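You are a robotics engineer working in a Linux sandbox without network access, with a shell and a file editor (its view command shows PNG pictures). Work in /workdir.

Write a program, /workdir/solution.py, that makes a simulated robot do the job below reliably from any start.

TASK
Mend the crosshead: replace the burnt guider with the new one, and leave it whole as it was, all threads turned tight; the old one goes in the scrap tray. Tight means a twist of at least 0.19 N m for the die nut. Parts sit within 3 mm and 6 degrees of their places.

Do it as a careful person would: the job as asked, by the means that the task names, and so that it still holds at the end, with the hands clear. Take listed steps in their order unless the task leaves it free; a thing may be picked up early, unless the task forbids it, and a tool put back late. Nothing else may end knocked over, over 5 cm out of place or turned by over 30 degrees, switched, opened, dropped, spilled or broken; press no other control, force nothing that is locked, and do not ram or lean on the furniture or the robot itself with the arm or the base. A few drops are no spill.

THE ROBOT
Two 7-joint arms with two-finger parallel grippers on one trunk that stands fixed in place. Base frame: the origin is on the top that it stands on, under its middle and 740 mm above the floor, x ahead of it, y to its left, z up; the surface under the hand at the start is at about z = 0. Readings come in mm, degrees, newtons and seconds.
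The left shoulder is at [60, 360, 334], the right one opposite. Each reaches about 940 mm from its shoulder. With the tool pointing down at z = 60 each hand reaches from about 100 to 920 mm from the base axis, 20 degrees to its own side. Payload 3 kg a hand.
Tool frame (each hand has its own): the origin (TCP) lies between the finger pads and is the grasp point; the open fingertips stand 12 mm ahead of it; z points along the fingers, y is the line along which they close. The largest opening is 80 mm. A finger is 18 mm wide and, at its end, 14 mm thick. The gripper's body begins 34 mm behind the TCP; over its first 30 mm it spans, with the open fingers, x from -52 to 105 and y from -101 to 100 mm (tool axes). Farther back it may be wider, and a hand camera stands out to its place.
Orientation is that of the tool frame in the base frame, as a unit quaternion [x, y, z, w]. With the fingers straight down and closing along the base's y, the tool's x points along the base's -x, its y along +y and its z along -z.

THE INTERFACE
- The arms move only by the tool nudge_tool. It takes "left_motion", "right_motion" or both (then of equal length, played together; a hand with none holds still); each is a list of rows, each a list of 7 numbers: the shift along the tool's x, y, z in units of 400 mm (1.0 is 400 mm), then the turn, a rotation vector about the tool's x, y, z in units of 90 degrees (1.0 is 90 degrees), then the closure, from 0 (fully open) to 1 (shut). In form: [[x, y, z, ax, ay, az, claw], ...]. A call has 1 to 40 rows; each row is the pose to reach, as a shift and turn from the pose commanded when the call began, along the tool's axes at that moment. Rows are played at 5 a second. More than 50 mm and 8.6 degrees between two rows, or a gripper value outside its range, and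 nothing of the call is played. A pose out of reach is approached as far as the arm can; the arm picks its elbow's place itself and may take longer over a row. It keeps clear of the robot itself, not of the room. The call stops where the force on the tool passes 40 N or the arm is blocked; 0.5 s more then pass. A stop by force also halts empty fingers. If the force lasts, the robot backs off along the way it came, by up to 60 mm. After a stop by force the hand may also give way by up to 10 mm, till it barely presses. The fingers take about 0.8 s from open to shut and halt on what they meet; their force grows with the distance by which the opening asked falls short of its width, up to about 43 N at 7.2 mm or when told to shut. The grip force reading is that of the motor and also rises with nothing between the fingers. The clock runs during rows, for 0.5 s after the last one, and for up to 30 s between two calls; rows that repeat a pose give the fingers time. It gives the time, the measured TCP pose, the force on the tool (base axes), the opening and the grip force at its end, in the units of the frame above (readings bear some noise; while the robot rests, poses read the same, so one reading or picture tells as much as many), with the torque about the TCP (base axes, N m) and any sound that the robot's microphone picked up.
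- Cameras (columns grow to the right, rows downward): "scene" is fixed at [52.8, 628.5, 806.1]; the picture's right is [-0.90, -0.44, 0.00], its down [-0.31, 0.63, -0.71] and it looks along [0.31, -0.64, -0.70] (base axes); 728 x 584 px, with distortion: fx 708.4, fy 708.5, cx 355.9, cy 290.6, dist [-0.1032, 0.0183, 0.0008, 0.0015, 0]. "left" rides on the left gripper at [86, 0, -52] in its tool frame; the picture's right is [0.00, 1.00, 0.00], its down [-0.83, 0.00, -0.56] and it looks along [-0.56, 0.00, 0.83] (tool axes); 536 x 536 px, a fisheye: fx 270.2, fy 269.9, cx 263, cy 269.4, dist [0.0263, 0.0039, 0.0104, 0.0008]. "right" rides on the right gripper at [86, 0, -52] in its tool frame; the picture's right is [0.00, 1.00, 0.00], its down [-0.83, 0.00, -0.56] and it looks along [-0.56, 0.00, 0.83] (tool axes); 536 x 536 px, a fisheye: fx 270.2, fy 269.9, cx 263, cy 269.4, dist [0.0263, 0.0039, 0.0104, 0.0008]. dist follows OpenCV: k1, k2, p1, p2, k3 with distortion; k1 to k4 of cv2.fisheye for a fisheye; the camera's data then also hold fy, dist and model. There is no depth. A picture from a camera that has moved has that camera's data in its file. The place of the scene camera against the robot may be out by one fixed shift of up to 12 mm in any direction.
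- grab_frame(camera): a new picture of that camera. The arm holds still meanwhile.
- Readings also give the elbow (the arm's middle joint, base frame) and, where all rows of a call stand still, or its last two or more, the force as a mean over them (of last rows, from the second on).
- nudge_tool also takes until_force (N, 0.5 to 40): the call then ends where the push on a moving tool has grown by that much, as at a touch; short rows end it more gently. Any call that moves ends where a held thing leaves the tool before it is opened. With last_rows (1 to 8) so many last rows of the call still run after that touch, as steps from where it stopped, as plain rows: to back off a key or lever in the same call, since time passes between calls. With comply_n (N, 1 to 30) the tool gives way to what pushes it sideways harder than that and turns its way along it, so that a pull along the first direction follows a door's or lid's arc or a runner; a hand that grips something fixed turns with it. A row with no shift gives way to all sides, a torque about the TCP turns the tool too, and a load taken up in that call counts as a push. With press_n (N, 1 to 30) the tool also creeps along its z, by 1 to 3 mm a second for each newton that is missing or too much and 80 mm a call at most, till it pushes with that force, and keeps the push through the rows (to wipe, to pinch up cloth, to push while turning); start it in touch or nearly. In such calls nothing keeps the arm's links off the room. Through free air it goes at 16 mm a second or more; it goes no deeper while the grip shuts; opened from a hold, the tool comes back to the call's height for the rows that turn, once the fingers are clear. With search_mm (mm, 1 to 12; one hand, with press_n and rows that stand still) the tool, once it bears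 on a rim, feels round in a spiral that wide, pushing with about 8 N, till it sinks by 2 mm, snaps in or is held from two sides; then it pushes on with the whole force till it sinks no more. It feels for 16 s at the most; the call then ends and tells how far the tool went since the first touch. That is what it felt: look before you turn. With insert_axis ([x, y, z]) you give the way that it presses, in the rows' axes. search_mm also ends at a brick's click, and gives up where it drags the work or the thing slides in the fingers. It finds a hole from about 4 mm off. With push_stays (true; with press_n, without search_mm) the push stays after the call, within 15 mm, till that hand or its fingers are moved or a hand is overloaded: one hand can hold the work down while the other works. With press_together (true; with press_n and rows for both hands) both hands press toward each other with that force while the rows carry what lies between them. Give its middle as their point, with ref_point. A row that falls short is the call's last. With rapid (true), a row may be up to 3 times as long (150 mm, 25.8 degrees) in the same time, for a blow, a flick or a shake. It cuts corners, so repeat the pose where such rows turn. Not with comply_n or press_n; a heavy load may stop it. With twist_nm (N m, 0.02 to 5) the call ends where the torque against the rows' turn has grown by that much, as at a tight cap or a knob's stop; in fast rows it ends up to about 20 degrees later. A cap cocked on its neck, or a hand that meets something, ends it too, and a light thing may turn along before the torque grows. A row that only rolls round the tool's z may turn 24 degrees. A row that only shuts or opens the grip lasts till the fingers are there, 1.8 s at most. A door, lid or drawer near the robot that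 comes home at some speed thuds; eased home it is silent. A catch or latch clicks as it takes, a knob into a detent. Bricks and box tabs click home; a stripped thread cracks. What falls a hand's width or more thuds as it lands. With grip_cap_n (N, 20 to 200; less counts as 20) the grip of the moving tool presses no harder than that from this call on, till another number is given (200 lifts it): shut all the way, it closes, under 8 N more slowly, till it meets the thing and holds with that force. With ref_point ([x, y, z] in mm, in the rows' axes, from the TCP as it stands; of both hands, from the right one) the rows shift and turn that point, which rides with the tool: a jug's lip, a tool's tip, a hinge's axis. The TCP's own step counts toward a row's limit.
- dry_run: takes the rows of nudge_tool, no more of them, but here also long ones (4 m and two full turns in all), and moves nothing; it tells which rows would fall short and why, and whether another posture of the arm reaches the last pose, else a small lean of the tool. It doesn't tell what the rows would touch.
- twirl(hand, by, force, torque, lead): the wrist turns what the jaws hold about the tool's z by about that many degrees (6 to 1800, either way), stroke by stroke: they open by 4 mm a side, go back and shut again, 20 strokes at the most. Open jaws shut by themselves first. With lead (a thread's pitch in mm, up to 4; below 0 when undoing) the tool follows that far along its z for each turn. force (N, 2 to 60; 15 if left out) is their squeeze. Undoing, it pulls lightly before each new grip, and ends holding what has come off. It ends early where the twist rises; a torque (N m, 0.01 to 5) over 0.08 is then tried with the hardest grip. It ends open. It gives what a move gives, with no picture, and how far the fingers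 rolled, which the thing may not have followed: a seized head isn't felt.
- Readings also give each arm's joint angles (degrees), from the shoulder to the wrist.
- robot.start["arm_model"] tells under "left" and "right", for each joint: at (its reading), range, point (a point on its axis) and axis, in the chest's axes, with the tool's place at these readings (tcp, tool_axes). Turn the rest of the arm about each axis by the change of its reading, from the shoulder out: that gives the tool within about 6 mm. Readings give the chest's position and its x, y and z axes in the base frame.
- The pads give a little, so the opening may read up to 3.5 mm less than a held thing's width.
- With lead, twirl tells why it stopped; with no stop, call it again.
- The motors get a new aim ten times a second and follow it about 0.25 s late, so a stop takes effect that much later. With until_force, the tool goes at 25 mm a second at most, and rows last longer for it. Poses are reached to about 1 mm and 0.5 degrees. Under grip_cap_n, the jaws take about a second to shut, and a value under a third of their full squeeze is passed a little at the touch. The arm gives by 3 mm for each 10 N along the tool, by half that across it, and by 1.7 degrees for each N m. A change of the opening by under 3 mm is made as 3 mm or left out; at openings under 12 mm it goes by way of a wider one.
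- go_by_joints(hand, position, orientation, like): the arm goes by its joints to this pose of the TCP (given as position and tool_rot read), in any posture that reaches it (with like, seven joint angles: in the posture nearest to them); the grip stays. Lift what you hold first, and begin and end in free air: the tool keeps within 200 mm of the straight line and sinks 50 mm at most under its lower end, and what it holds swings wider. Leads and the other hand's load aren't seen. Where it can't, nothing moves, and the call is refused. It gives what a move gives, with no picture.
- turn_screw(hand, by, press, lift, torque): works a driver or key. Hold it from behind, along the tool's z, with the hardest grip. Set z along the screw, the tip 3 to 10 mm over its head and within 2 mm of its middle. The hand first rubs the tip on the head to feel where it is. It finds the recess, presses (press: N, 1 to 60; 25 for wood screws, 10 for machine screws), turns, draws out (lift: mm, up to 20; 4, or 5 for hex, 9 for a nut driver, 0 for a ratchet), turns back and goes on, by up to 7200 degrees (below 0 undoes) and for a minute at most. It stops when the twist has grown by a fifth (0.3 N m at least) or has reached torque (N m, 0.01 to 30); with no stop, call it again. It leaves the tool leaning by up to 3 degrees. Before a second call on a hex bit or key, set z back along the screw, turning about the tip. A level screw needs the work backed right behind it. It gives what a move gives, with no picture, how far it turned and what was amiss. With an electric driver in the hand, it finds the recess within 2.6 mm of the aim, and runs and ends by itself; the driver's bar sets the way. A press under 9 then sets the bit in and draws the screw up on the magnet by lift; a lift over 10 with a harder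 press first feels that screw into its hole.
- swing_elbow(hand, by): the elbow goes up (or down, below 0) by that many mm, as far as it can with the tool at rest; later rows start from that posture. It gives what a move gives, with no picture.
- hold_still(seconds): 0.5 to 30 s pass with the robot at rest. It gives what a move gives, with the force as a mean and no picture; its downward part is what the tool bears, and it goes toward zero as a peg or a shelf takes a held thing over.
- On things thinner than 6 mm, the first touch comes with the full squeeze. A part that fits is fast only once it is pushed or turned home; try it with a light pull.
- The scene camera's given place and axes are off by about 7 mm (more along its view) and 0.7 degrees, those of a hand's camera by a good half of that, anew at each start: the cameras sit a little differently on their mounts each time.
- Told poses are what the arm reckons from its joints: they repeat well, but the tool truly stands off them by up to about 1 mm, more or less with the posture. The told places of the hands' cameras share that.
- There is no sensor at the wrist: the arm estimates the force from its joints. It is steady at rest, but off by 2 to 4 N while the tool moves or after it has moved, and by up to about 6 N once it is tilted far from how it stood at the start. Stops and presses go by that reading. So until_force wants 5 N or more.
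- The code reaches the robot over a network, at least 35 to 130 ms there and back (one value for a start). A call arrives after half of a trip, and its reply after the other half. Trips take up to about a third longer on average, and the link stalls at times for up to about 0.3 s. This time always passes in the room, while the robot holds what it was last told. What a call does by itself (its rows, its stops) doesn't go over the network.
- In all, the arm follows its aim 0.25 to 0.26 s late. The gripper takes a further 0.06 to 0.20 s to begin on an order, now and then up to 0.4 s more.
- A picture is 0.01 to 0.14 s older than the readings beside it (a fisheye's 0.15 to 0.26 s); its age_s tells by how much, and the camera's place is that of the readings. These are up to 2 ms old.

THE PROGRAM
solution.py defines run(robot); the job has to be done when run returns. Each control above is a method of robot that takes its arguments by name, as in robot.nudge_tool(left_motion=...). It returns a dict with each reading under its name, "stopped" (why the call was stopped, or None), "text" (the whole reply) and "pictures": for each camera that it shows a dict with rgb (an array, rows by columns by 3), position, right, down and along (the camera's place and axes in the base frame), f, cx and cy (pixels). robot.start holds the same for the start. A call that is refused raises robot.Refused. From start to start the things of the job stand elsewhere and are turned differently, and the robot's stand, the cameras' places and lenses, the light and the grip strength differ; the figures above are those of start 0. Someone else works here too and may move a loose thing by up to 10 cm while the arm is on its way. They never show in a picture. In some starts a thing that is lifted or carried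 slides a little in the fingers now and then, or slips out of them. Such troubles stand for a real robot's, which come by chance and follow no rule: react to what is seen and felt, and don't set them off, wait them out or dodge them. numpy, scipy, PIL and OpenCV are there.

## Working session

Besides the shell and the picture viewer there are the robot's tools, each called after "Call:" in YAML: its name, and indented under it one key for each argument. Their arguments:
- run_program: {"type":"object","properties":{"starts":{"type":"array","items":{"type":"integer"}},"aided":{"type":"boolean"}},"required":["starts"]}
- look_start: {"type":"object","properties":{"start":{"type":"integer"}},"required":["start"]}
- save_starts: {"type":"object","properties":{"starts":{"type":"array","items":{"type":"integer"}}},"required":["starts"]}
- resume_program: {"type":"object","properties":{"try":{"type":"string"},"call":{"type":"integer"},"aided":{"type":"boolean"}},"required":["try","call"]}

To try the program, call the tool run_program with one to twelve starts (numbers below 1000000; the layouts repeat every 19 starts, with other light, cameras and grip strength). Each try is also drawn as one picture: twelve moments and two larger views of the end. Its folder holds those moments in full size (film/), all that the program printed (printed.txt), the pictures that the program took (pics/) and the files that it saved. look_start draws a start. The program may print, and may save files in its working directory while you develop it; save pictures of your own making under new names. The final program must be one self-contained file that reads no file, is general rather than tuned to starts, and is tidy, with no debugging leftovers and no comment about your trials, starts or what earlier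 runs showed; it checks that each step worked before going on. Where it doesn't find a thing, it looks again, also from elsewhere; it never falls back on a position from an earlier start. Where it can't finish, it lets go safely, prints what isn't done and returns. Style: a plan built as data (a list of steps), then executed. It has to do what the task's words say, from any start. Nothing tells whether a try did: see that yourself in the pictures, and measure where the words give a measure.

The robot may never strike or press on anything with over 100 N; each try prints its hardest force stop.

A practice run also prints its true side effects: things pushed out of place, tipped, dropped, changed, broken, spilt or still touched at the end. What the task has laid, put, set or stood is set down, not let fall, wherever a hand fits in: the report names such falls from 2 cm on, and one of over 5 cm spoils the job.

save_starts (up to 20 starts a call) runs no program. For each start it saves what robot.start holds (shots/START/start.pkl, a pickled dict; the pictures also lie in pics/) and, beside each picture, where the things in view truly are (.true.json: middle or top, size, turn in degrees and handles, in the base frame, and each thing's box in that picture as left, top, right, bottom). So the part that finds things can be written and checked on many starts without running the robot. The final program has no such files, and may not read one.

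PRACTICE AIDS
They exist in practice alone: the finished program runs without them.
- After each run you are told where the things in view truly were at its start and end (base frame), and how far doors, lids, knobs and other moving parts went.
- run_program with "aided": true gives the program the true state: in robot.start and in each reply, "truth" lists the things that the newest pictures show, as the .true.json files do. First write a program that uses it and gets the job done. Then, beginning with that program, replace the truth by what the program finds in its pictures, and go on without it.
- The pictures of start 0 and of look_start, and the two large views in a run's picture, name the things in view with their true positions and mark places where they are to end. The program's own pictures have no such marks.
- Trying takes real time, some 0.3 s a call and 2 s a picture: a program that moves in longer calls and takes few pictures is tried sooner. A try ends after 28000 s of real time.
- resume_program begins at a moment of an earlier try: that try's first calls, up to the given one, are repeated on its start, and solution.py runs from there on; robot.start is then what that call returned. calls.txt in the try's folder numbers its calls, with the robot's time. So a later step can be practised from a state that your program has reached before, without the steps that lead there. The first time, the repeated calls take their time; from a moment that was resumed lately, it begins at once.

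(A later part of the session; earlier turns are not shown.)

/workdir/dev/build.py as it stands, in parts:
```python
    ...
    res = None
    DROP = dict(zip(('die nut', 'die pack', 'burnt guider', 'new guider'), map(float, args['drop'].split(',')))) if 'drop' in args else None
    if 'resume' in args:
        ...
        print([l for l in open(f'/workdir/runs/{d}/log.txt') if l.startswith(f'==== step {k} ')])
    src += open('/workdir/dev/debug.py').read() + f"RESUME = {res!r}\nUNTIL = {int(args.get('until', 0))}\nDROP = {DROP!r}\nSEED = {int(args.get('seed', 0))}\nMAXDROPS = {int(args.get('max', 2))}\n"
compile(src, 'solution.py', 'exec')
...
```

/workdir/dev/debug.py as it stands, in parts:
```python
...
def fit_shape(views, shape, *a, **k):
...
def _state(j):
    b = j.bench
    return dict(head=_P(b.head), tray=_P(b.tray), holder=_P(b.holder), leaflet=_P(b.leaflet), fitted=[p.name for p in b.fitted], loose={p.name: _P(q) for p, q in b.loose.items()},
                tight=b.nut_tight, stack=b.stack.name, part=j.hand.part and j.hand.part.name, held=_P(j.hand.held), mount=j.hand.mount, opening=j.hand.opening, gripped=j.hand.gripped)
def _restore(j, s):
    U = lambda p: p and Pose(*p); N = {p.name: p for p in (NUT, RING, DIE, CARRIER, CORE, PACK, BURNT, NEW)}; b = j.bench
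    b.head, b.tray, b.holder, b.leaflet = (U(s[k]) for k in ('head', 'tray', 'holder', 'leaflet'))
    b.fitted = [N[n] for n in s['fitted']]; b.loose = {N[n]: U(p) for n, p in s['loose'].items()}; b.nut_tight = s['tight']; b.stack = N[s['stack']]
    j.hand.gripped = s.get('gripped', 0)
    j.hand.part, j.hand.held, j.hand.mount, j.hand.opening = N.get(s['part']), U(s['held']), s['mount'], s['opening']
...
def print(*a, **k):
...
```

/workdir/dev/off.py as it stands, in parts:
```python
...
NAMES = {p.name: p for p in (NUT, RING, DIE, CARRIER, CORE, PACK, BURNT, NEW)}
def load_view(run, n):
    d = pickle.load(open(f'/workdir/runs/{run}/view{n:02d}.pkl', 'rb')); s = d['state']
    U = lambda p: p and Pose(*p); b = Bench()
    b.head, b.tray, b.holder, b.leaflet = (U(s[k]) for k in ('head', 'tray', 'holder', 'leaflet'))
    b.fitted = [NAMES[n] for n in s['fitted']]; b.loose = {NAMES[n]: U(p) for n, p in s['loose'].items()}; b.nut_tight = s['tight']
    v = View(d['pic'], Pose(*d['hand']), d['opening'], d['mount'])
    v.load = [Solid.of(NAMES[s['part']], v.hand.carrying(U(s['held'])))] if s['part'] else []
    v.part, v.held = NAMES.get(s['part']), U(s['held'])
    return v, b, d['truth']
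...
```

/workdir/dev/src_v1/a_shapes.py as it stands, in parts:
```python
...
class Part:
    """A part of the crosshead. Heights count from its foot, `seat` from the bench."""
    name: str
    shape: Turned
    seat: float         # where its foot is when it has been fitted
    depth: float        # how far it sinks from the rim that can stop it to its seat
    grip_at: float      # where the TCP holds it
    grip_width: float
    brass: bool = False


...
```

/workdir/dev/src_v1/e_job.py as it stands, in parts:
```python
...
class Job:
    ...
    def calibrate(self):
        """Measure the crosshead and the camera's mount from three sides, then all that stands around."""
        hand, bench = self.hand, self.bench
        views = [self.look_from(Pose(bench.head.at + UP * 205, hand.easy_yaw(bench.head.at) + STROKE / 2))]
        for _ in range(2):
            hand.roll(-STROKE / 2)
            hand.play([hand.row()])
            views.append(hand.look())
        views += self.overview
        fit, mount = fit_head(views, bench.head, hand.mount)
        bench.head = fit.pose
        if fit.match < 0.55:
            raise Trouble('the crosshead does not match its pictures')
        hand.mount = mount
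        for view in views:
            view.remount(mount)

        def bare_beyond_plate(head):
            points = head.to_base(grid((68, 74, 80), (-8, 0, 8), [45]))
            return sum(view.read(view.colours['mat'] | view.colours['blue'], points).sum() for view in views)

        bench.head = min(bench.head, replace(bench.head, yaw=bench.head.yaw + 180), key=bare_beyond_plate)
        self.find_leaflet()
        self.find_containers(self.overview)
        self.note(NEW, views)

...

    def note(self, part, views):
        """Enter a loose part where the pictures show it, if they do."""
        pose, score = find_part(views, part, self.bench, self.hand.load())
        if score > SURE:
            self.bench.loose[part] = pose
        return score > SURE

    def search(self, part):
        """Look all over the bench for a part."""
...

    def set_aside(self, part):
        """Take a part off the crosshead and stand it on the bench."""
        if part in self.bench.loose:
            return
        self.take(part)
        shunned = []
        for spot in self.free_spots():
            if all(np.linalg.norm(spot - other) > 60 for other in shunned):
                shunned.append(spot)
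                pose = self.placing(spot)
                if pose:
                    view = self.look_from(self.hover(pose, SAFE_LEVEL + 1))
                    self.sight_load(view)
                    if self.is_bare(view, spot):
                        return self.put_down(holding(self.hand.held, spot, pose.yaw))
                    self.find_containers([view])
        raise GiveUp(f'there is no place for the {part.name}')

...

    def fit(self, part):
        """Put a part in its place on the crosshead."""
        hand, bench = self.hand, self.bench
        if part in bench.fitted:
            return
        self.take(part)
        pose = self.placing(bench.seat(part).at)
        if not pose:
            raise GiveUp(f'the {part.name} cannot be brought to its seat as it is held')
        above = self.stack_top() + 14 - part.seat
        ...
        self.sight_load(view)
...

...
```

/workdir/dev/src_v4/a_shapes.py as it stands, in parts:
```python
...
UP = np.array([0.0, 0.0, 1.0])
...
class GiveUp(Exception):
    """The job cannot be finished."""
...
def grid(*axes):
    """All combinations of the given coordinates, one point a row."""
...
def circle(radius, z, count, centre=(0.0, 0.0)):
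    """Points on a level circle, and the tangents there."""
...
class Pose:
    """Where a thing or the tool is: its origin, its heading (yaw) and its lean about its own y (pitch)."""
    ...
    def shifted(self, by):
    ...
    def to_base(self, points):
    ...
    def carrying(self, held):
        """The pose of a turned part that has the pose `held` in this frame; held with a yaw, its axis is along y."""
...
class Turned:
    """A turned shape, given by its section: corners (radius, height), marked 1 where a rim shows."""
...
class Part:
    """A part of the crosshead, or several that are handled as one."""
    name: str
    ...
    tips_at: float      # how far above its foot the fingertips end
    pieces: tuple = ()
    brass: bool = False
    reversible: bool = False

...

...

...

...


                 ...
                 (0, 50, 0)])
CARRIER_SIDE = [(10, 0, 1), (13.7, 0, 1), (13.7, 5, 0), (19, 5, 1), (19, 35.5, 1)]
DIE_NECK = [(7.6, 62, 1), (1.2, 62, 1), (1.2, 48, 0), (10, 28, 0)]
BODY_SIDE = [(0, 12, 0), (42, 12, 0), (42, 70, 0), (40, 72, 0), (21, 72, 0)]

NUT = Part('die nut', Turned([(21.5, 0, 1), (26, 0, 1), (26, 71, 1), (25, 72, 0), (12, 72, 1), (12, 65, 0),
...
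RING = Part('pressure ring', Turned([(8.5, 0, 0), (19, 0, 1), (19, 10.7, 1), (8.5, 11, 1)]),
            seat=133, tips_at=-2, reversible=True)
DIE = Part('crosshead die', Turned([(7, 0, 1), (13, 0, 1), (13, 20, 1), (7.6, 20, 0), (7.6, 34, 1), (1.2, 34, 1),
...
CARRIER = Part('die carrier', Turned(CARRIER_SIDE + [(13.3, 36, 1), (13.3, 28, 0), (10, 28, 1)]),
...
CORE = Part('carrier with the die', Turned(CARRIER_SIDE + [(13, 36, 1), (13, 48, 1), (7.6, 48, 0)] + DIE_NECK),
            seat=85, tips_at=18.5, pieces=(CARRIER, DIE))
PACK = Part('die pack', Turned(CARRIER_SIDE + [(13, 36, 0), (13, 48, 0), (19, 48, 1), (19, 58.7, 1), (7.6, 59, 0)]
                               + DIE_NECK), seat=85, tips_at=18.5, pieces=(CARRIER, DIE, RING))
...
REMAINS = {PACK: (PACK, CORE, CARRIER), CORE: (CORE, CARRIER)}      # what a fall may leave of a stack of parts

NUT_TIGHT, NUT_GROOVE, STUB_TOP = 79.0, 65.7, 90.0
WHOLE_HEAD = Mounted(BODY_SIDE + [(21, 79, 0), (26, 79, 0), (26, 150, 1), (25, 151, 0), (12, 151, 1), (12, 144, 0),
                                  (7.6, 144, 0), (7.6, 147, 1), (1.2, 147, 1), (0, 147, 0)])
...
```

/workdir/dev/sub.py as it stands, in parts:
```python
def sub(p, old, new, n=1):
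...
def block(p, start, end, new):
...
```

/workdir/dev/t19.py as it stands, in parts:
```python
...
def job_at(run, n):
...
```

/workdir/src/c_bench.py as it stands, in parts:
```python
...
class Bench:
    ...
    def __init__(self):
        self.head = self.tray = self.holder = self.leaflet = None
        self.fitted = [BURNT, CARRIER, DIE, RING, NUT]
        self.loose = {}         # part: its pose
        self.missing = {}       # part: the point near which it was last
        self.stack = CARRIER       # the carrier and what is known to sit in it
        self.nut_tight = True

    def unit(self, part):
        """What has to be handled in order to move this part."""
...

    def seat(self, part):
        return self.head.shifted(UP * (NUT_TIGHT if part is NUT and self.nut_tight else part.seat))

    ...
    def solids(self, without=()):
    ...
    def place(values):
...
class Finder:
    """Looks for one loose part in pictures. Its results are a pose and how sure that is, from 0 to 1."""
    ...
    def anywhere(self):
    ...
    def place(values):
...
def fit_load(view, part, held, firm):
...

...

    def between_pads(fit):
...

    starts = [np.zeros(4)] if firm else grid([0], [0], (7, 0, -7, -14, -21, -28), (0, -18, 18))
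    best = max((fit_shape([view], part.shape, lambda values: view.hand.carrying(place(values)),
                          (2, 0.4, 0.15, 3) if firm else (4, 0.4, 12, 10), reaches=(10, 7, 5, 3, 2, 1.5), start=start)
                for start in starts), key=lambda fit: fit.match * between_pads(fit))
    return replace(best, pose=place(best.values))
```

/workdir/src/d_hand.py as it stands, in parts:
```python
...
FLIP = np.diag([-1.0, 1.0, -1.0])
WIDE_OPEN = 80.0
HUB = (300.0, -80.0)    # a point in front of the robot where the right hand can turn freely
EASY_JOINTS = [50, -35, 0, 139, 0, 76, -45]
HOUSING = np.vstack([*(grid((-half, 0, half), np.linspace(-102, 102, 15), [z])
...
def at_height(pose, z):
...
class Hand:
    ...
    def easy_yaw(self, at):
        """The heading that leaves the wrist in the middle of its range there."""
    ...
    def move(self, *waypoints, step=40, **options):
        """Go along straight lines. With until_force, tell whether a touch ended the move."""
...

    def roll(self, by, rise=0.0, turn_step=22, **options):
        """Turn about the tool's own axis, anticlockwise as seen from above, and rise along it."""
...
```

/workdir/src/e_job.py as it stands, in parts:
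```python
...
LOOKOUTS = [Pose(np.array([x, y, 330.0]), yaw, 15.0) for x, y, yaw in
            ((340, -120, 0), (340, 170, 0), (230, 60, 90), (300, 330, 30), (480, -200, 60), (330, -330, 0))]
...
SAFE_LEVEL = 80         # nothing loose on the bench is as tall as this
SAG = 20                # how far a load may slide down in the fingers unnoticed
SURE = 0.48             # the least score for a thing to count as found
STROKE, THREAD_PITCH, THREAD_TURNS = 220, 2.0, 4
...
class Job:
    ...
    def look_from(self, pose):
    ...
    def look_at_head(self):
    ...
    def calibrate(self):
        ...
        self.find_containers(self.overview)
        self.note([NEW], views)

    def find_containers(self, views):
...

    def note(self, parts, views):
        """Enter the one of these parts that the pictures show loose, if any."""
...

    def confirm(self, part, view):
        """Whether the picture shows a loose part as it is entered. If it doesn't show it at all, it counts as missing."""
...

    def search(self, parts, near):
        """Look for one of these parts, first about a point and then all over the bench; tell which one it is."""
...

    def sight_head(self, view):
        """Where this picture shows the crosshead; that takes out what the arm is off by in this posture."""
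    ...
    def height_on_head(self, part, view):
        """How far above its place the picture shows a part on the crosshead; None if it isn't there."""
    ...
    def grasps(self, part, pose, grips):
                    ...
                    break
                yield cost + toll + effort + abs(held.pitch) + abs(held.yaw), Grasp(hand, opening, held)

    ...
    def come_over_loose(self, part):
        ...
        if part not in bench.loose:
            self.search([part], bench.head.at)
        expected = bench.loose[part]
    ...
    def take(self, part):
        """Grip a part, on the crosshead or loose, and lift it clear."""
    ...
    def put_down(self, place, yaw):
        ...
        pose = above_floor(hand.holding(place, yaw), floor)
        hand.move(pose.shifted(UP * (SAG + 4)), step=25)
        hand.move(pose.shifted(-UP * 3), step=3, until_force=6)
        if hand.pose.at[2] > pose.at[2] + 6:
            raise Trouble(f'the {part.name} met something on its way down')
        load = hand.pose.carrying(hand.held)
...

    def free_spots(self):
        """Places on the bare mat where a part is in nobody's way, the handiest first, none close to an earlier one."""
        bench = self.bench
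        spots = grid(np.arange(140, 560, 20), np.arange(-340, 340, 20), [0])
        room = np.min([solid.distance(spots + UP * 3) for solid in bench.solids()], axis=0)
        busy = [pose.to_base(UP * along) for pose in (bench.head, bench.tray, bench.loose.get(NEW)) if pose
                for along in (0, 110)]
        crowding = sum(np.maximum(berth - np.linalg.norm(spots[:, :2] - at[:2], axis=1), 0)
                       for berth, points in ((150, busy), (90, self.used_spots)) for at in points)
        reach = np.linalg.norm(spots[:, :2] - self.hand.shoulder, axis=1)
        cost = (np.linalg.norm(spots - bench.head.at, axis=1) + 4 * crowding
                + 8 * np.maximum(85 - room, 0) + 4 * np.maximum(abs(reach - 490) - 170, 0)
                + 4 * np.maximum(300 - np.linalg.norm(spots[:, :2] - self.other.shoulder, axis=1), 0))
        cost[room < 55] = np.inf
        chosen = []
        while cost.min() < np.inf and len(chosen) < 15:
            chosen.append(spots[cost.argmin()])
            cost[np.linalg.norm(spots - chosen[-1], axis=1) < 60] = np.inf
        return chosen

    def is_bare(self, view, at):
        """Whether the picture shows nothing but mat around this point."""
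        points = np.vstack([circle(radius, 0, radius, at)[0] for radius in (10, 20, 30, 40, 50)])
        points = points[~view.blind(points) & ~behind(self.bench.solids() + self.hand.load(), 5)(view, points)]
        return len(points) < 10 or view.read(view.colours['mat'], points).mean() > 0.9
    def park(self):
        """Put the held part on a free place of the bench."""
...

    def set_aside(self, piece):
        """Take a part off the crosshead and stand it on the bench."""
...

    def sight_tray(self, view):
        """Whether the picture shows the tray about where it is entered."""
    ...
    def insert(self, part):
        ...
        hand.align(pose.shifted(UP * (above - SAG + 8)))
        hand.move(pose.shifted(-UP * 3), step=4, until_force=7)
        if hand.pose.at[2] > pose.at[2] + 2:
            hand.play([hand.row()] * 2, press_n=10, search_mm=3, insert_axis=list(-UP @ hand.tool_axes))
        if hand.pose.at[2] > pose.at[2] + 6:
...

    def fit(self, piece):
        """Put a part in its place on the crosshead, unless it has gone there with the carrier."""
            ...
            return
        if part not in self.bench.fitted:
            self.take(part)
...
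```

```bash
cd /workdir/dev; python - <<'E'
from sub import *
block('src/a_shapes.py', 'CARRIER_SIDE = ', 'BODY_SIDE = ', '')
block('src/a_shapes.py', "CARRIER = Part(", "BURNT = Part(", """CARRIER = Part('die carrier', Turned([(10, 0, 1), (13.7, 0, 1), (13.7, 5, 0), (19, 5, 1), (19, 35.5, 1), (13.3, 36, 1),
                                      (13.3, 28, 0), (10, 28, 1)]), seat=85, tips_at=18.5)
""")
block('src/a_shapes.py', "REMAINS = ", "\nNUT_TIGHT,", "")
sub('src/a_shapes.py', "    pieces: tuple = ()\n", "")
sub('src/a_shapes.py', "A part of the crosshead, or several that are handled as one.", "A part of the crosshead.")
sub('src/a_shapes.py', "tips_at=-2, rev", "tips_at=1, rev")
block('src/c_bench.py', "        self.stack = CARRIER", "        self.nut_tight", "")
block('src/c_bench.py', "    def unit(self", "    def seat(self", "")
sub('src/c_bench.py', """    starts = [np.zeros(4)] if firm else grid([0], [0], (7, 0, -7, -14, -21, -28), (0, -18, 18))
    best = max((fit_shape([view], part.shape, lambda values: view.hand.carrying(place(values)),
                          (2, 0.4, 0.15, 3) if firm else (4, 0.4, 12, 10), reaches=(10, 7, 5, 3, 2, 1.5), start=start)
                for start in starts), key=lambda fit: fit.match * between_pads(fit))
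""", """    starts = [np.zeros(4)] if firm else grid([0], [0], (7, 0, -7, -14, -21, -28), (0, -18, 18))
    spread = (2, 0.4, 0.15, 0.15 + abs(held.pitch) / 30) if firm else (4, 0.4, 12, 10)
    best = max((fit_shape([view], part.shape, lambda values: view.hand.carrying(place(values)), spread,
                          reaches=(10, 7, 5, 3, 2, 1.5), start=start) for start in starts),
               key=lambda fit: fit.match * between_pads(fit))
""")
sub('src/e_job.py', "self.note([NEW], views)", "self.note(NEW, views)")
block('src/e_job.py', "    def note(self", "    def confirm(", '''    def note(self, part, views):
        """Enter a part as loose if the pictures show it so."""
        pose, score = Finder(part, self.bench, views).anywhere()
        if score > SURE:
            self.bench.loose[part] = pose
        return score > SURE

''')
block('src/e_job.py', "    def search(self", "    def sight_head(", '''    def search(self, part, near):
        """Look for a loose part, first about a point and then all over the bench."""
        offset = near[:2] - self.hand.shoulder
        reach = np.linalg.norm(offset)
        over = np.array([*self.hand.shoulder + offset * np.clip(reach, 330, 700) / reach, 220])
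        easy, views = self.hand.easy_yaw(over), []
        for pose in [Pose(over, easy + by) for by in (-130, -45, 45, 130)] + LOOKOUTS:
            try:
                views.append(self.look_from(pose))
            except Unreachable:
                continue
            if len(views) % 2 == 0:
                self.find_containers(views[-4:])
            if len(views) > 3 and self.note(part, views[-4:]):
                return
        raise GiveUp(f'the {part.name} is nowhere to be seen')

    def retrieve(self, part):
        """Find a missing part, on its seat or loose."""
        bench = self.bench
        near = bench.missing[part]
        over_head = np.linalg.norm((near - bench.head.at)[:2]) < 100
        if over_head and self.height_on_head(part, self.look_at_head()) is not None:
            bench.fitted.append(part)
        else:
            self.search(part, near)
        del bench.missing[part]

''')
sub('src/e_job.py', "self.search([part], bench.head.at)", "self.search(part, bench.head.at)")
block('src/e_job.py', "    def set_aside(", "    def sight_tray(", '''    def set_aside(self, part):
        """Take a part off the crosshead and stand it on the bench."""
        if part not in self.bench.loose:
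            self.take(part)
            self.park()

''')
block('src/e_job.py', "    def fit(self, piece)", "        if part not in self.bench.fitted:", '''    def fit(self, part):
        """Put a part in its place on the crosshead."""
''')
# gentle touchdown
sub('src/d_hand.py', "    def roll(self", '''    def feel_down(self, pose):
        """Go down to just below a pose, ever more slowly, and stop at a touch; tell how far above the pose that is."""
        for height, step in ((SAG + 4, 25), (3, 3), (-3, 1)):
            aim = pose.shifted(UP * height)
            if self.pose.at[2] > aim.at[2] + 1 and self.move(aim, step=step, until_force=7):
                break
        return self.pose.at[2] - pose.at[2]

    def roll(self''')
sub('src/e_job.py', "SAG = 20                # how far a load may slide down in the fingers unnoticed\n", "")
sub('src/d_hand.py', "WIDE_OPEN = 80.0\n", "WIDE_OPEN = 80.0\nSAG = 20                # how far a load may slide down in the fingers unnoticed\n")
sub('src/e_job.py', """        hand.move(pose.shifted(UP * (SAG + 4)), step=25)
        hand.move(pose.shifted(-UP * 3), step=3, until_force=6)
        if hand.pose.at[2] > pose.at[2] + 6:
""", """        hand.move(at_height(pose, hand.pose.at[2]), step=25)
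        if hand.feel_down(pose) > 6:
""")
sub('src/e_job.py', """        hand.move(pose.shifted(-UP * 3), step=4, until_force=7)
        if hand.pose.at[2] > pose.at[2] + 2:
""", """        if hand.feel_down(pose) > 2:
""")
block('src/e_job.py', "    def free_spots(", "    def is_bare(", '''    def free_spots(self):
        """Places on the bare mat where the held part is in nobody's way, the handiest first."""
        bench, radius = self.bench, self.hand.part.shape.radius
        spots = grid(np.arange(130, 600, 15), np.arange(-400, 380, 15), [0])

        def distance(at):
            return np.linalg.norm(spots[:, :2] - at[:2], axis=1)

        room = np.min([solid.distance(spots + UP * 3) for solid in bench.solids()], axis=0) - radius
        reach = distance(self.hand.shoulder)
        busy = [pose.to_base(UP * along) for pose in (bench.head, bench.tray, bench.loose.get(NEW)) if pose
                for along in (0, 110)]
        shortfalls = [*(140 - distance(at) for at in busy), *(90 - distance(at) for at in self.used_spots),
                      2 * (55 - room), abs(reach - 510) - 170, 300 - distance(self.other.shoulder), -320 - spots[:, 1]]
        cost = distance(bench.head.at) + 4 * np.maximum(shortfalls, 0).sum(0)
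        cost[(room < 15) | (abs(reach - 560) > 265)] = np.inf
        chosen = []
        while cost.min() < np.inf and len(chosen) < 15:
            chosen.append(spots[cost.argmin()])
            cost[distance(chosen[-1]) < 45] = np.inf
        return chosen

''')
sub('src/e_job.py', """        points = np.vstack([circle(radius, 0, radius, at)[0] for radius in (10, 20, 30, 40, 50)])
""", """        points = np.vstack([circle(radius, 0, radius, at)[0] for radius in (10, 20, 30, 40)])
""")
sub('src/e_job.py', "effort + abs(held.pitch) + abs(held.yaw)", "effort + 1.6 * abs(held.pitch) + abs(held.yaw)")
sub('dev/debug.py', "stack=b.stack.name, ", "")
sub('dev/debug.py', "CARRIER, CORE, PACK,", "CARRIER,")
sub('dev/debug.py', "; b.stack = N[s['stack']]", "")
sub('dev/off.py', "CARRIER, CORE, PACK,", "CARRIER,")
sub('dev/off.py', "b.fitted = [NAMES[n] for n in s['fitted']]; b.loose = {NAMES[n]: U(p) for n, p in s['loose'].items()}", "b.fitted = [NAMES.get(n, CARRIER) for n in s['fitted']]; b.loose = {NAMES.get(n, CARRIER): U(p) for n, p in s['loose'].items()}")
sub('dev/build.py', "('die nut', 'die pack', 'burnt guider', 'new guider')", "('die nut', 'pressure ring', 'crosshead die', 'die carrier', 'burnt guider', 'new guider')")
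E
grep -n "PACK\|CORE\|pieces\b\|\.unit\|REMAINS" ../src/*.py | grep -v "pieces = \|pieces.append\|return pieces"
python - <<'E'
from t19 import *
import matplotlib
E
python - <<'E'
from t19 import *
for run in sorted(glob.glob('/workdir/runs/032_*')):
    run=os.path.basename(run); j,b,T=job_at(run,7); b.loose={NEW:b.loose[NEW]} if NEW in b.loose else {}; out=[]
    for part in (NUT,RING,DIE,CARRIER):
        if part in b.fitted: b.fitted.remove(part)
        j.hand.part=part; s=j.free_spots(); b.loose[part]=Pose(s[0]); j.used_spots.append(s[0]); out.append((s[0][:2].astype(int).tolist(),len(s)))
    print(run,b.head.at[:2].round(),out)
E
cd ..; python dev/build.py
```

```text
032_start100 [306. 151.] [([160, 65], 15), ([160, -40], 15), ([505, -70], 15), ([490, -160], 15)]
032_start101 [256. 100.] [([400, 200], 15), ([415, 95], 15), ([130, 35], 15), ([325, 260], 15)]
032_start106 [305. 101.] [([160, 80], 15), ([445, 185], 15), ([340, 245], 15), ([460, 95], 15)]
032_start107 [256. 199.] [([415, 215], 15), ([400, 125], 15), ([130, 20], 15), ([385, -145], 15)]
032_start110 [254.   0.] [([280, 155], 15), ([385, 95], 15), ([370, -115], 15), ([130, 65], 15)]
032_start115 [206. 150.] [([130, 35], 15), ([400, -280], 15), ([310, 245], 15), ([505, -280], 15)]
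032_start123 [255. 200.] [([310, -70], 15), ([415, -85], 15), ([400, 230], 15), ([355, -160], 15)]
032_start126 [256. 201.] [([415, 215], 15), ([400, 125], 15), ([130, 20], 15), ([385, -145], 15)]
032_start129 [255.  -0.] [([280, 155], 15), ([385, 95], 15), ([370, -115], 15), ([130, 65], 15)]
032_start39 [205. 150.] [([400, -280], 15), ([130, 35], 15), ([310, 245], 15), ([505, -265], 15)]
032_start74 [255. 200.] [([385, 125], 15), ([400, 215], 15), ([430, -55], 15), ([340, -130], 15)]
032_start84 [304.  51.] [([160, 50], 15), ([325, 200], 15), ([415, 170], 15), ([175, -55], 15)]Traceback (most recent call last):
  File "<stdin>", line 2, in <module>
ModuleNotFoundError: No module named 'matplotlib'
```

```bash
cd /workdir; ls; ls dev; wc -l src/*.py solution.py
```

```text
data
dev
pics
runs
shots
solution.py
src
start0
build.py
built.py
cal5.npy
cam.py
cand.pkl
debug.py
e1.py
e10.py
e2.py
e3.py
e4.py
e5.py
e6.py
e7.py
e8.py
e9.py
g2.py
g3.py
g4.py
geo.py
l.sh
lg.sh
mont.py
mounts.pkl
off.py
slips.py
src_v1
src_v2
src_v3
src_v4
sub.py
sum.py
t1.py
t10.py
t11.py
t12.py
t13.py
t14.py
t15.py
t16.py
t17.py
t18.py
t19.py
t2.py
t20.py
t21.py
t22.py
t23.py
t3.py
t4.py
t5.py
t6.py
t7.py
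t8.py
t9.py
vw.py
xlib.py
   222 src/a_shapes.py
   190 src/b_vision.py
   252 src/c_bench.py
   201 src/d_hand.py
   677 src/e_job.py
  1666 solution.py
  3208 total
```

```bash
cd /workdir; cat src/a_shapes.py src/c_bench.py
```

```text
"""Mend the crosshead: take it apart, swap the burnt guider for the new one, and build it up again.

The hand camera is calibrated on the crosshead itself. Every part is a turned shape whose outline is
fitted to the pictures: on the bench, in the fingers and on its seat. A height map of the bench keeps
the hand clear of everything. Lengths are in mm, angles in degrees, forces in N.
"""
from dataclasses import dataclass, replace

import cv2
import numpy as np
from scipy.spatial.transform import Rotation

UP = np.array([0.0, 0.0, 1.0])


class Trouble(Exception):
    """A step went wrong in a way that another attempt may put right."""


class Dropped(Trouble):
    """The held part has left the fingers."""


class Unreachable(Trouble):
    """The arm cannot get where it should go."""


class GiveUp(Exception):
    """The job cannot be finished."""


def turn(axis, degrees):
    """Rotation matrix about one of the axes 'x', 'y', 'z'."""
    c, s = np.cos(np.radians(degrees)), np.sin(np.radians(degrees))
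    return np.array({'x': [[1, 0, 0], [0, c, -s], [0, s, c]],
                     'y': [[c, 0, s], [0, 1, 0], [-s, 0, c]],
                     'z': [[c, -s, 0], [s, c, 0], [0, 0, 1]]}[axis])


def grid(*axes):
    """All combinations of the given coordinates, one point a row."""
    return np.stack(np.meshgrid(*axes, indexing='ij'), -1).reshape(-1, len(axes)).astype(float)


def circle(radius, z, count, centre=(0.0, 0.0)):
    """Points on a level circle, and the tangents there."""
    angle = np.linspace(0, 2 * np.pi, count, endpoint=False)
    c, s = np.cos(angle), np.sin(angle)
    return np.c_[centre[0] + radius * c, centre[1] + radius * s, np.full(count, z)], np.c_[-s, c, 0 * c]


def line(start, end, spacing):
    """Points along a straight edge, and the tangents there."""
    start, span = np.array(start, float), np.subtract(end, start)
    count = max(1, int(np.linalg.norm(span) / spacing))
    share = (np.arange(count) + 0.5) / count
    return start + share[:, None] * span, np.tile(span / np.linalg.norm(span), (count, 1))


@dataclass(frozen=True, eq=False)
class Pose:
    """Where a thing or the tool is: its origin, its heading (yaw) and its lean about its own y (pitch)."""
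    at: np.ndarray
    yaw: float = 0.0
    pitch: float = 0.0

    @property
    def axes(self):
        return turn('z', self.yaw) @ turn('y', self.pitch)

    @property
    def axis(self):
        return self.axes[:, 2]

    def shifted(self, by):
        return replace(self, at=self.at + by)

    def moved(self, x, y, z=0.0):
        """Shifted along its own axes."""
        return replace(self, at=self.to_base([x, y, z]))

    def to_base(self, points):
        return np.asarray(points) @ self.axes.T + self.at

    def to_own(self, points):
        return (np.asarray(points) - self.at) @ self.axes

    def carrying(self, held):
        """The pose of a turned part that has the pose `held` in this frame; held with a yaw, its axis is along y."""
        return Pose(self.to_base(held.at), self.yaw + held.yaw, held.pitch + (0 if held.yaw else self.pitch))


# ---------------------------------------------------------------------------------------------- shapes

class Turned:
    """A turned shape, given by its section: corners (radius, height), marked 1 where a rim shows."""
    CELL = 0.25

    def __init__(self, section):
        section = np.array(section, float)
        self.corners = section[:, :2]
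        self.rims = self.corners[section[:, 2] > 0]
        self.radius, self.height = self.corners.max(0)
        self.flat_top = bool(self.corners[self.corners[:, 1] > self.height - 1, 0].max() > 7)
        solid = np.zeros((int(self.height / self.CELL) + 8, int(self.radius / self.CELL) + 8), np.uint8)
        cv2.fillPoly(solid, [np.round(self.corners / self.CELL + [0, 4]).astype(np.int32)], 1)
        self.solid = cv2.erode(solid, np.ones((5, 5), np.uint8)) > 0
        self.hull = np.vstack([circle(r, z, 16)[0] for r, z in self.corners if r > 0])

    def contains(self, points):
        row = np.clip(points[..., 2] / self.CELL + 4.5, 0, self.solid.shape[0] - 1).astype(int)
        column = np.minimum(np.hypot(points[..., 0], points[..., 1]) / self.CELL + 0.5, self.solid.shape[1] - 1)
        return self.solid[row, column.astype(int)]

    def hides(self, points, eye):
        """Which of the points (in the shape's frame) the shape covers for this eye."""
        sight = eye - points
        sight /= np.linalg.norm(sight, axis=1)[:, None]
        along = ((UP * self.height / 2 - points) * sight).sum(1)
        span = np.hypot(self.radius, self.height / 2)
        steps = np.maximum(along[:, None] + np.arange(-span, span, 1.5), 0)
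        return self.contains(points[:, None] + steps[..., None] * sight[:, None]).any(1)

    def outline(self, eye):
        """Rims and side contours, covered or not."""
        pieces = [circle(r, z, int(np.clip(2.5 * r, 10, 56))) for r, z in self.rims]
        distance, bearing = np.hypot(eye[0], eye[1]) + 1e-6, np.arctan2(eye[1], eye[0])
        for (r0, z0), (r1, z1) in zip(self.corners, self.corners[1:]):
            grazing = (r0 + (r1 - r0) / (z1 - z0) * (eye[2] - z0)) / distance if z1 - z0 > 3 else 1
            if abs(grazing) < 1:
                for side in (bearing - np.arccos(grazing), bearing + np.arccos(grazing)):
                    out = np.array([np.cos(side), np.sin(side), 0])
                    pieces.append(line(r0 * out + z0 * UP, r1 * out + z1 * UP, 2.0))
        return pieces

    def edges(self, eye):
        """Points and tangents of the edges that show to this eye (in the shape's frame)."""
        points, tangents = (np.vstack(column) for column in zip(*self.outline(eye)))
        shown = ~self.hides(points, eye)
        return points[shown], tangents[shown]


class Slab:
    """A box seen from above: the lower edges of the sides that face the eye, and the upper edges of the others."""

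    def __init__(self, length, width, top, upper_only=False):
        self.half, self.top, self.upper_only = np.array([length, width]) / 2, top, upper_only

    def outline(self, eye):
        pieces = []
        for across, side in ((0, -1), (0, 1), (1, -1), (1, 1)):
            ends = np.zeros((2, 3))
            ends[:, across] = side * self.half[across]
            ends[:, 1 - across] = np.array([-1, 1]) * (self.half[1 - across] - 8)
            ends[:, 2] = 0 if side * eye[across] > self.half[across] and not self.upper_only else self.top
            pieces.append(line(*ends, 5.0))
        return pieces

    def edges(self, eye):
        return tuple(np.vstack(column) for column in zip(*self.outline(eye)))


class Mounted(Turned):
    """The crosshead's turned body together with the bolted plate that it stands on."""

    def outline(self, eye):
        return super().outline(eye) + PLATE.outline(eye) + [circle(7.3, 13.6, 16, bolt) for bolt in BOLTS]


@dataclass(frozen=True)
class Part:
    """A part of the crosshead."""
    name: str
    shape: Turned
    seat: float         # how high over the bench its foot is when it has been fitted
    tips_at: float      # how far above its foot the fingertips end
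    brass: bool = False
    reversible: bool = False

    @property
    def width(self):
        return 2 * self.shape.radius

    def middle(self, pose):
        return pose.to_base(UP * self.shape.height / 2)

    def posed(self, middle, yaw, pitch):
        return Pose(middle, yaw, pitch).moved(0, 0, -self.shape.height / 2)

    def both_ways(self, pose):
        """The pose and, if the part lies, the same with its ends swapped."""
        return [pose, self.posed(self.middle(pose), pose.yaw + 180, 90)] if pose.pitch == 90 else [pose]


GUIDER = Turned([(0, 0, 0), (5.8, 0, 1), (5.8, 10, 0), (8.2, 10, 1), (9, 11.5, 0), (9, 30, 0), (2.4, 50, 1),
                 (0, 50, 0)])
BODY_SIDE = [(0, 12, 0), (42, 12, 0), (42, 70, 0), (40, 72, 0), (21, 72, 0)]

NUT = Part('die nut', Turned([(21.5, 0, 1), (26, 0, 1), (26, 71, 1), (25, 72, 0), (12, 72, 1), (12, 65, 0),
                              (21.5, 65, 0)]), seat=87, tips_at=38)
RING = Part('pressure ring', Turned([(8.5, 0, 0), (19, 0, 1), (19, 10.7, 1), (8.5, 11, 1)]),
            seat=133, tips_at=1, reversible=True)
DIE = Part('crosshead die', Turned([(7, 0, 1), (13, 0, 1), (13, 20, 1), (7.6, 20, 0), (7.6, 34, 1), (1.2, 34, 1),
                                    (1.2, 20, 0)]), seat=113, tips_at=10.5)
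CARRIER = Part('die carrier', Turned([(10, 0, 1), (13.7, 0, 1), (13.7, 5, 0), (19, 5, 1), (19, 35.5, 1), (13.3, 36, 1),
                                      (13.3, 28, 0), (10, 28, 1)]), seat=85, tips_at=18.5)
BURNT = Part('burnt guider', GUIDER, seat=74, tips_at=20)
NEW = Part('new guider', GUIDER, seat=74, tips_at=20, brass=True)

NUT_TIGHT, NUT_GROOVE, STUB_TOP = 79.0, 65.7, 90.0
WHOLE_HEAD = Mounted(BODY_SIDE + [(21, 79, 0), (26, 79, 0), (26, 150, 1), (25, 151, 0), (12, 151, 1), (12, 144, 0),
                                  (7.6, 144, 0), (7.6, 147, 1), (1.2, 147, 1), (0, 147, 0)])
BARE_HEAD = Mounted(BODY_SIDE + [(21, 90, 1), (14.2, 90, 1), (14.2, 84, 0), (6.1, 84, 1), (6.1, 74, 0), (0, 74, 0)])

PLATE = Slab(119.4, 149.6, 11.5)
BOLTS = grid((-45, 45), (-60, 60))
TRAY, TRAY_FLOOR = Slab(120, 100, 35), 4
HOLDER = Slab(84, 44, 20, upper_only=True)
LEAFLET_DEPTH, LEAFLET_WIDTH, LEAFLET_HEIGHT, LEAFLET_LEAN = 150, 420, 265, 34
ROBOT_FEET = [((30, 360), 115, 30), ((30, -360), 115, 30), ((50, 360), 85, 330), ((50, -360), 85, 330),
              ((-10, 0), 55, 330)]
WORK_MIDDLE, WORK_EXTENT = (350, 0), (330, 440)


# ----------------------------------------------------------------------------------------------- bench

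@dataclass
class Solid:
    """Room that is taken: a box with rounded upright edges. A plain one is told from the parts by its colour."""
    pose: Pose
    half: tuple
    top: float
    rounding: float = 0.0
    plain: bool = False

    @classmethod
    def of(cls, part, pose):
        return cls(pose, (0, 0), part.shape.height, part.shape.radius)

    def distance(self, points):
        own = self.pose.to_own(points)
        aside = np.linalg.norm(np.maximum(abs(own[..., :2]) - self.half, 0), axis=-1) - self.rounding
        return np.maximum(aside, np.maximum(own[..., 2] - self.top, -own[..., 2]))

    def covers(self, eye, points, margin):
        """Which points lie behind it for this eye."""
        x, y = np.add(self.half, self.rounding)
        heights = self.pose.to_base(grid((-x, x), (-y, y), (0, self.top)))[:, 2]
        covered = np.zeros(len(points), bool)
        low, high = max(heights.min(), 0), min(heights.max(), eye[2])
        for level in np.linspace(low, high, int(np.clip((high - low) / 6, 3, 20))):
            share = np.minimum((level - points[:, 2:]) / np.maximum(eye[2] - points[:, 2:], 1), 1)
            covered |= (share[:, 0] >= 0) & (self.distance(points + share * (eye - points)) <= margin)
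        return covered


class Bench:
    """What stands where."""

    def __init__(self):
        self.head = self.tray = self.holder = self.leaflet = None
        self.fitted = [BURNT, CARRIER, DIE, RING, NUT]
        self.loose = {}         # part: its pose
        self.missing = {}       # part: the point near which it was last
        self.nut_tight = True

    def seat(self, part):
        return self.head.shifted(UP * (NUT_TIGHT if part is NUT and self.nut_tight else part.seat))

    def furniture(self):
        """All but the crosshead and the parts."""
        solids = [Solid(Pose(np.array([*at, 0.0])), (0, 0), top, radius) for at, radius, top in ROBOT_FEET]
        if self.tray:
            x, y = TRAY.half
            solids.append(Solid(self.tray, (x, y), TRAY_FLOOR, plain=True))
            for side in (-1, 1):
                solids.append(Solid(self.tray.moved(side * (x - 2), 0), (2, y), TRAY.top, plain=True))
                solids.append(Solid(self.tray.moved(0, side * (y - 2)), (x, 2), TRAY.top, plain=True))
        if self.holder:
            solids.append(Solid(self.holder, HOLDER.half, HOLDER.top))
        if self.leaflet:
            leaning = replace(self.leaflet, pitch=LEAFLET_LEAN).moved(LEAFLET_DEPTH / 2, 0)
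            solids.append(Solid(leaning, (LEAFLET_DEPTH / 2, LEAFLET_WIDTH / 2 + 35), LEAFLET_HEIGHT / leaning.axis[2]))
        return solids

    def fixture(self):
        """The crosshead's flange, terminal box, body, stub, plate and bolts."""
        head = self.head
        return [Solid(head.moved(44, 0, 15), (44, 28), 60), Solid(head.moved(0, 54, 25), (20, 14), 37),
                Solid(head, (0, 0), 72, 42), Solid(head, (0, 0), STUB_TOP, 21),
                Solid(head, PLATE.half, PLATE.top, plain=True),
                *(Solid(head.moved(*bolt), (0, 0), 18, 8) for bolt in BOLTS)]

    def parts(self, without=()):
        places = {part: self.seat(part) for part in self.fitted} | self.loose
        return [Solid.of(part, pose) for part, pose in places.items() if part not in without]

    def solids(self, without=()):
        return self.furniture() + self.fixture() + self.parts(without)

    def stack_top(self):
        return max([STUB_TOP] + [self.seat(part).at[2] + part.shape.height for part in self.fitted])

    def ground(self, at):
        """The height at which a thing rests here."""
        for pose, slab, top in ((self.tray, TRAY, TRAY_FLOOR), (self.holder, HOLDER, HOLDER.top),
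                                (self.head, PLATE, PLATE.top)):
            if pose and (abs(pose.to_own(at)[:2]) < slab.half).all():
                return top
        return 0.0


def behind(solids, margin=0.5):
    """The test, for fit_shape, whether points lie behind any of these solids."""
    return lambda view, points: np.any([solid.covers(view.eye, points, margin) for solid in solids] or False, axis=0)


def clearance(solids, points):
    """The least distance of the points from the solids and from the bench."""
    return min(points[..., 2].min(), *(solid.distance(points).min() for solid in solids))


def settle(views, shape, guess, hidden=None, middle=0.0, turns=True, spread=5):
    """Fit a resting thing: it may shift on its ground and turn about the point `middle` of its own z."""
    def place(values):
        turned = replace(guess, yaw=guess.yaw + values[2])
        return turned.shifted([*values[:2], 0] + middle * (guess.axis - turned.axis))

    return fit_shape(views, shape, place, (spread, spread, 10 if turns else 0.01), hidden, (8, 6, 4, 3, 2, 1.5))


class Finder:
    """Looks for one loose part in pictures. Its results are a pose and how sure that is, from 0 to 1."""
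    SECTORS = 8

    def __init__(self, part, bench, views):
        self.part, self.bench, self.views = part, bench, views
        self.solids = bench.solids(without=[part])
        self.hidden = behind(self.solids)

    def foreign(self, view):
        """The pixels whose colour the part cannot have."""
        colours = view.colours
        return ~colours['brass'] if self.part.brass else colours['mat'] | colours['blue'] | colours['red']

    def seeds(self, view):
        """Every third pixel of the patches that the known things do not account for."""
        square = np.ones((5, 5), np.uint8)
        patches = cv2.dilate(cv2.erode((~self.foreign(view)).astype(np.uint8), square), square, iterations=2)
        seeds = 3 * np.argwhere(patches[::3, ::3])[:, ::-1]
        points = view.on_level(seeds, 0)
        keep = (abs(points[:, :2] - WORK_MIDDLE) < WORK_EXTENT).all(1) & ~view.blind(points)
        for solid in self.solids:
            if not solid.plain:
                keep[keep] = ~solid.covers(view.eye, points[keep], 2)
        return seeds[keep]

    def guesses(self, view):
        """Resting poses of the part, each with the share of its outline that meets an edge of the picture."""
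        shape, edge_maps, all_seeds = self.part.shape, view.edge_maps(self.SECTORS), self.seeds(view)
        inverted = [(0, 180)] if shape.flat_top and not self.part.reversible else []
        attitudes = [(0, 0), *inverted, *((yaw, 90) for yaw in range(0, 360, 12))]
        cells = all_seeds // 45 @ [1, 100]
        for cell in np.unique(cells):
            seeds = all_seeds[cells == cell]
            for yaw, pitch in attitudes if len(seeds) > 3 else ():
                height = shape.radius if pitch == 90 else shape.height / 2
                height += self.bench.ground(view.on_level(seeds.mean(0), height))
                middles = view.on_level(seeds, height)
                pose = self.part.posed(middles.mean(0), yaw, pitch)
                points, tangents = (column[::3] for column in shape.edges(pose.to_own(view.eye)))
                points, shifts = pose.to_base(points), middles - middles.mean(0)
                across, down = (view.project(points + tangents @ pose.axes.T) - view.project(points)).T
                sectors = np.round(np.arctan2(-across, down) / np.pi * self.SECTORS).astype(int) % self.SECTORS
                scores = view.read(edge_maps, points + shifts[:, None])[:, np.arange(len(points)), sectors].mean(1)
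                yield pose.shifted(shifts[scores.argmax()]), scores.max()

    def mistaken(self, view, pose, inside):
        """Whether the picture shows a lookalike: the new guider for the burnt one, or the nut the other way round."""
        def shade(radius, z):
            points = circle(radius, z, 48)[0]
            facing = pose.to_base(points)[:, 2] > pose.to_base(UP * z)[2] + radius / 2 * (pose.pitch == 90) - 1
            return view.read(view.image, pose.to_base(points[facing])).mean()

        def groove(z):
            return min(shade(NUT.shape.radius, z + by) for by in (-1, 0, 1)) / shade(NUT.shape.radius, (9 * z + 36) / 10)

        if self.part is NUT and pose.pitch == 0:
            return shade(17, NUT.shape.height) < 0.5 * shade(23, NUT.shape.height)
        if self.part is NUT and pose.pitch == 90:
            return groove(NUT.shape.height - NUT_GROOVE) < 0.95 * groove(NUT_GROOVE)
        return self.part is BURNT and view.colours['brass'][inside].mean() > 0.6

    def fill(self, view, pose):
        """The share of the part's silhouette that has a colour which the part may have."""
        corners = cv2.convexHull(view.project(pose.to_base(self.part.shape.hull)).astype(np.float32))
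        inside = cv2.fillConvexPoly(np.zeros(view.size[::-1], np.uint8), np.round(corners).astype(np.int32), 1) > 0
        if not inside.any() or self.mistaken(view, pose, inside):
            return 0.0
        return 1 - self.foreign(view)[inside].mean()

    def rate(self, view, pose):
        """How clearly one picture shows the part in this pose."""
        shape = self.part.shape
        outline = pose.to_base(shape.edges(pose.to_own(view.eye))[0])
        shown = 1 - np.mean(view.blind(outline) | self.hidden(view, outline))
        fit = fit_shape([view], shape, lambda values: pose.shifted([*values, 0]), (0.7, 0.7), self.hidden, (2, 1.5))
        return fit.match * min(shown / 0.6, 1) * min(self.fill(view, pose) / 0.6, 1)

    def refine(self, guess):
        shape = self.part.shape
        pose = settle(self.views, shape, guess, self.hidden, shape.height / 2, turns=guess.pitch % 180).pose
        return pose, np.mean(sorted(self.rate(view, pose) for view in self.views)[-3:])

    def near(self, guess):
        """The part about where it is expected, unless it clearly lies the other way round."""
        found, *swapped = map(self.refine, self.part.both_ways(guess))
        return next((other for other in swapped if other[1] > found[1] + 0.06), found)

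    def anywhere(self):
        rated = sorted((entry for view in self.views for entry in self.guesses(view)), key=lambda entry: -entry[1])
        standing, lying = ([pose for pose, _ in rated if (pose.pitch == 90) == lies] for lies in (False, True))
        guesses = standing[:6] + [way for pose in lying[:10] for way in self.part.both_ways(pose)]
        return max(map(self.refine, guesses), key=lambda entry: entry[1], default=(None, 0.0))


def find_slab(views, slab, colour, hidden, former, **where):
    """The pose of the tray or the holder and how sure that is, from 0 to 1."""
    def bounds_colour(view, pose):
        outline, margin = slab.edges(pose.to_own(view.eye))[0], np.append(5 / slab.half, 0)
        within, beyond = (view.read(view.colours[colour], pose.to_base(outline + side * outline * margin))
                          for side in (-1, 1))
        return np.mean(within & ~beyond)

    rough, likeness = find_patch(views, colour, 0.7 * slab.top, 2 * slab.half, **where)
    guesses = [rough, replace(rough, yaw=rough.yaw + 90)]
    if former and np.linalg.norm(former.at - rough.at) < 30:
        guesses.append(former)
    fit = max((settle(views, slab, guess, hidden, spread=10) for guess in guesses),
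              key=lambda fit: fit.match * sum(bounds_colour(view, fit.pose) for view in views))
    return fit.pose, np.sqrt(likeness * fit.match)


def fit_head(views, guess, mount):
    """Fit the whole crosshead together with a correction of the camera's mount, from several first guesses."""
    def place(values):
        return Pose(guess.at + [*values[:2], 0], guess.yaw + values[2])

    spread = (8, 8, 3, 3, 3, 3, 0.5, 0.5, 0.5)
    fits = [fit_shape(views, WHOLE_HEAD, place, spread, reaches=(12, 10, 8, 6, 4, 3, 2, 1.5), mount=mount,
                      start=[x, y] + [0] * 7) for x, y in ((0, 0), (5, 5), (-5, 5), (5, -5), (-5, -5))]
    best = max(fits, key=lambda fit: fit.match)
    return best, mount + best.values[-6:]


def fit_load(view, part, held, firm):
    """Fit a part in the fingers: at the height where it was gripped if firm, else slid or swung in any way."""
    pivot, (radii, heights) = held.to_own(np.zeros(3)), part.shape.corners.T
    widest = heights[radii > part.shape.radius - 0.5]

    def place(values):
        swung = Pose(np.zeros(3), 0, held.pitch + values[3])
        return swung.shifted(values[:3] - swung.to_base(pivot))

    def between_pads(fit):
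        axis = place(fit.values).to_base(np.outer(np.linspace(widest.min(), widest.max(), 20), UP))
        return (abs(axis + UP) < [10, 10, 12]).all(1).any()

    starts = [np.zeros(4)] if firm else grid([0], [0], (7, 0, -7, -14, -21, -28), (0, -18, 18))
    spread = (2, 0.4, 0.15, 0.15 + abs(held.pitch) / 30) if firm else (4, 0.4, 12, 10)
    best = max((fit_shape([view], part.shape, lambda values: view.hand.carrying(place(values)), spread,
                          reaches=(10, 7, 5, 3, 2, 1.5), start=start) for start in starts),
               key=lambda fit: fit.match * between_pads(fit))
    return replace(best, pose=place(best.values))
```

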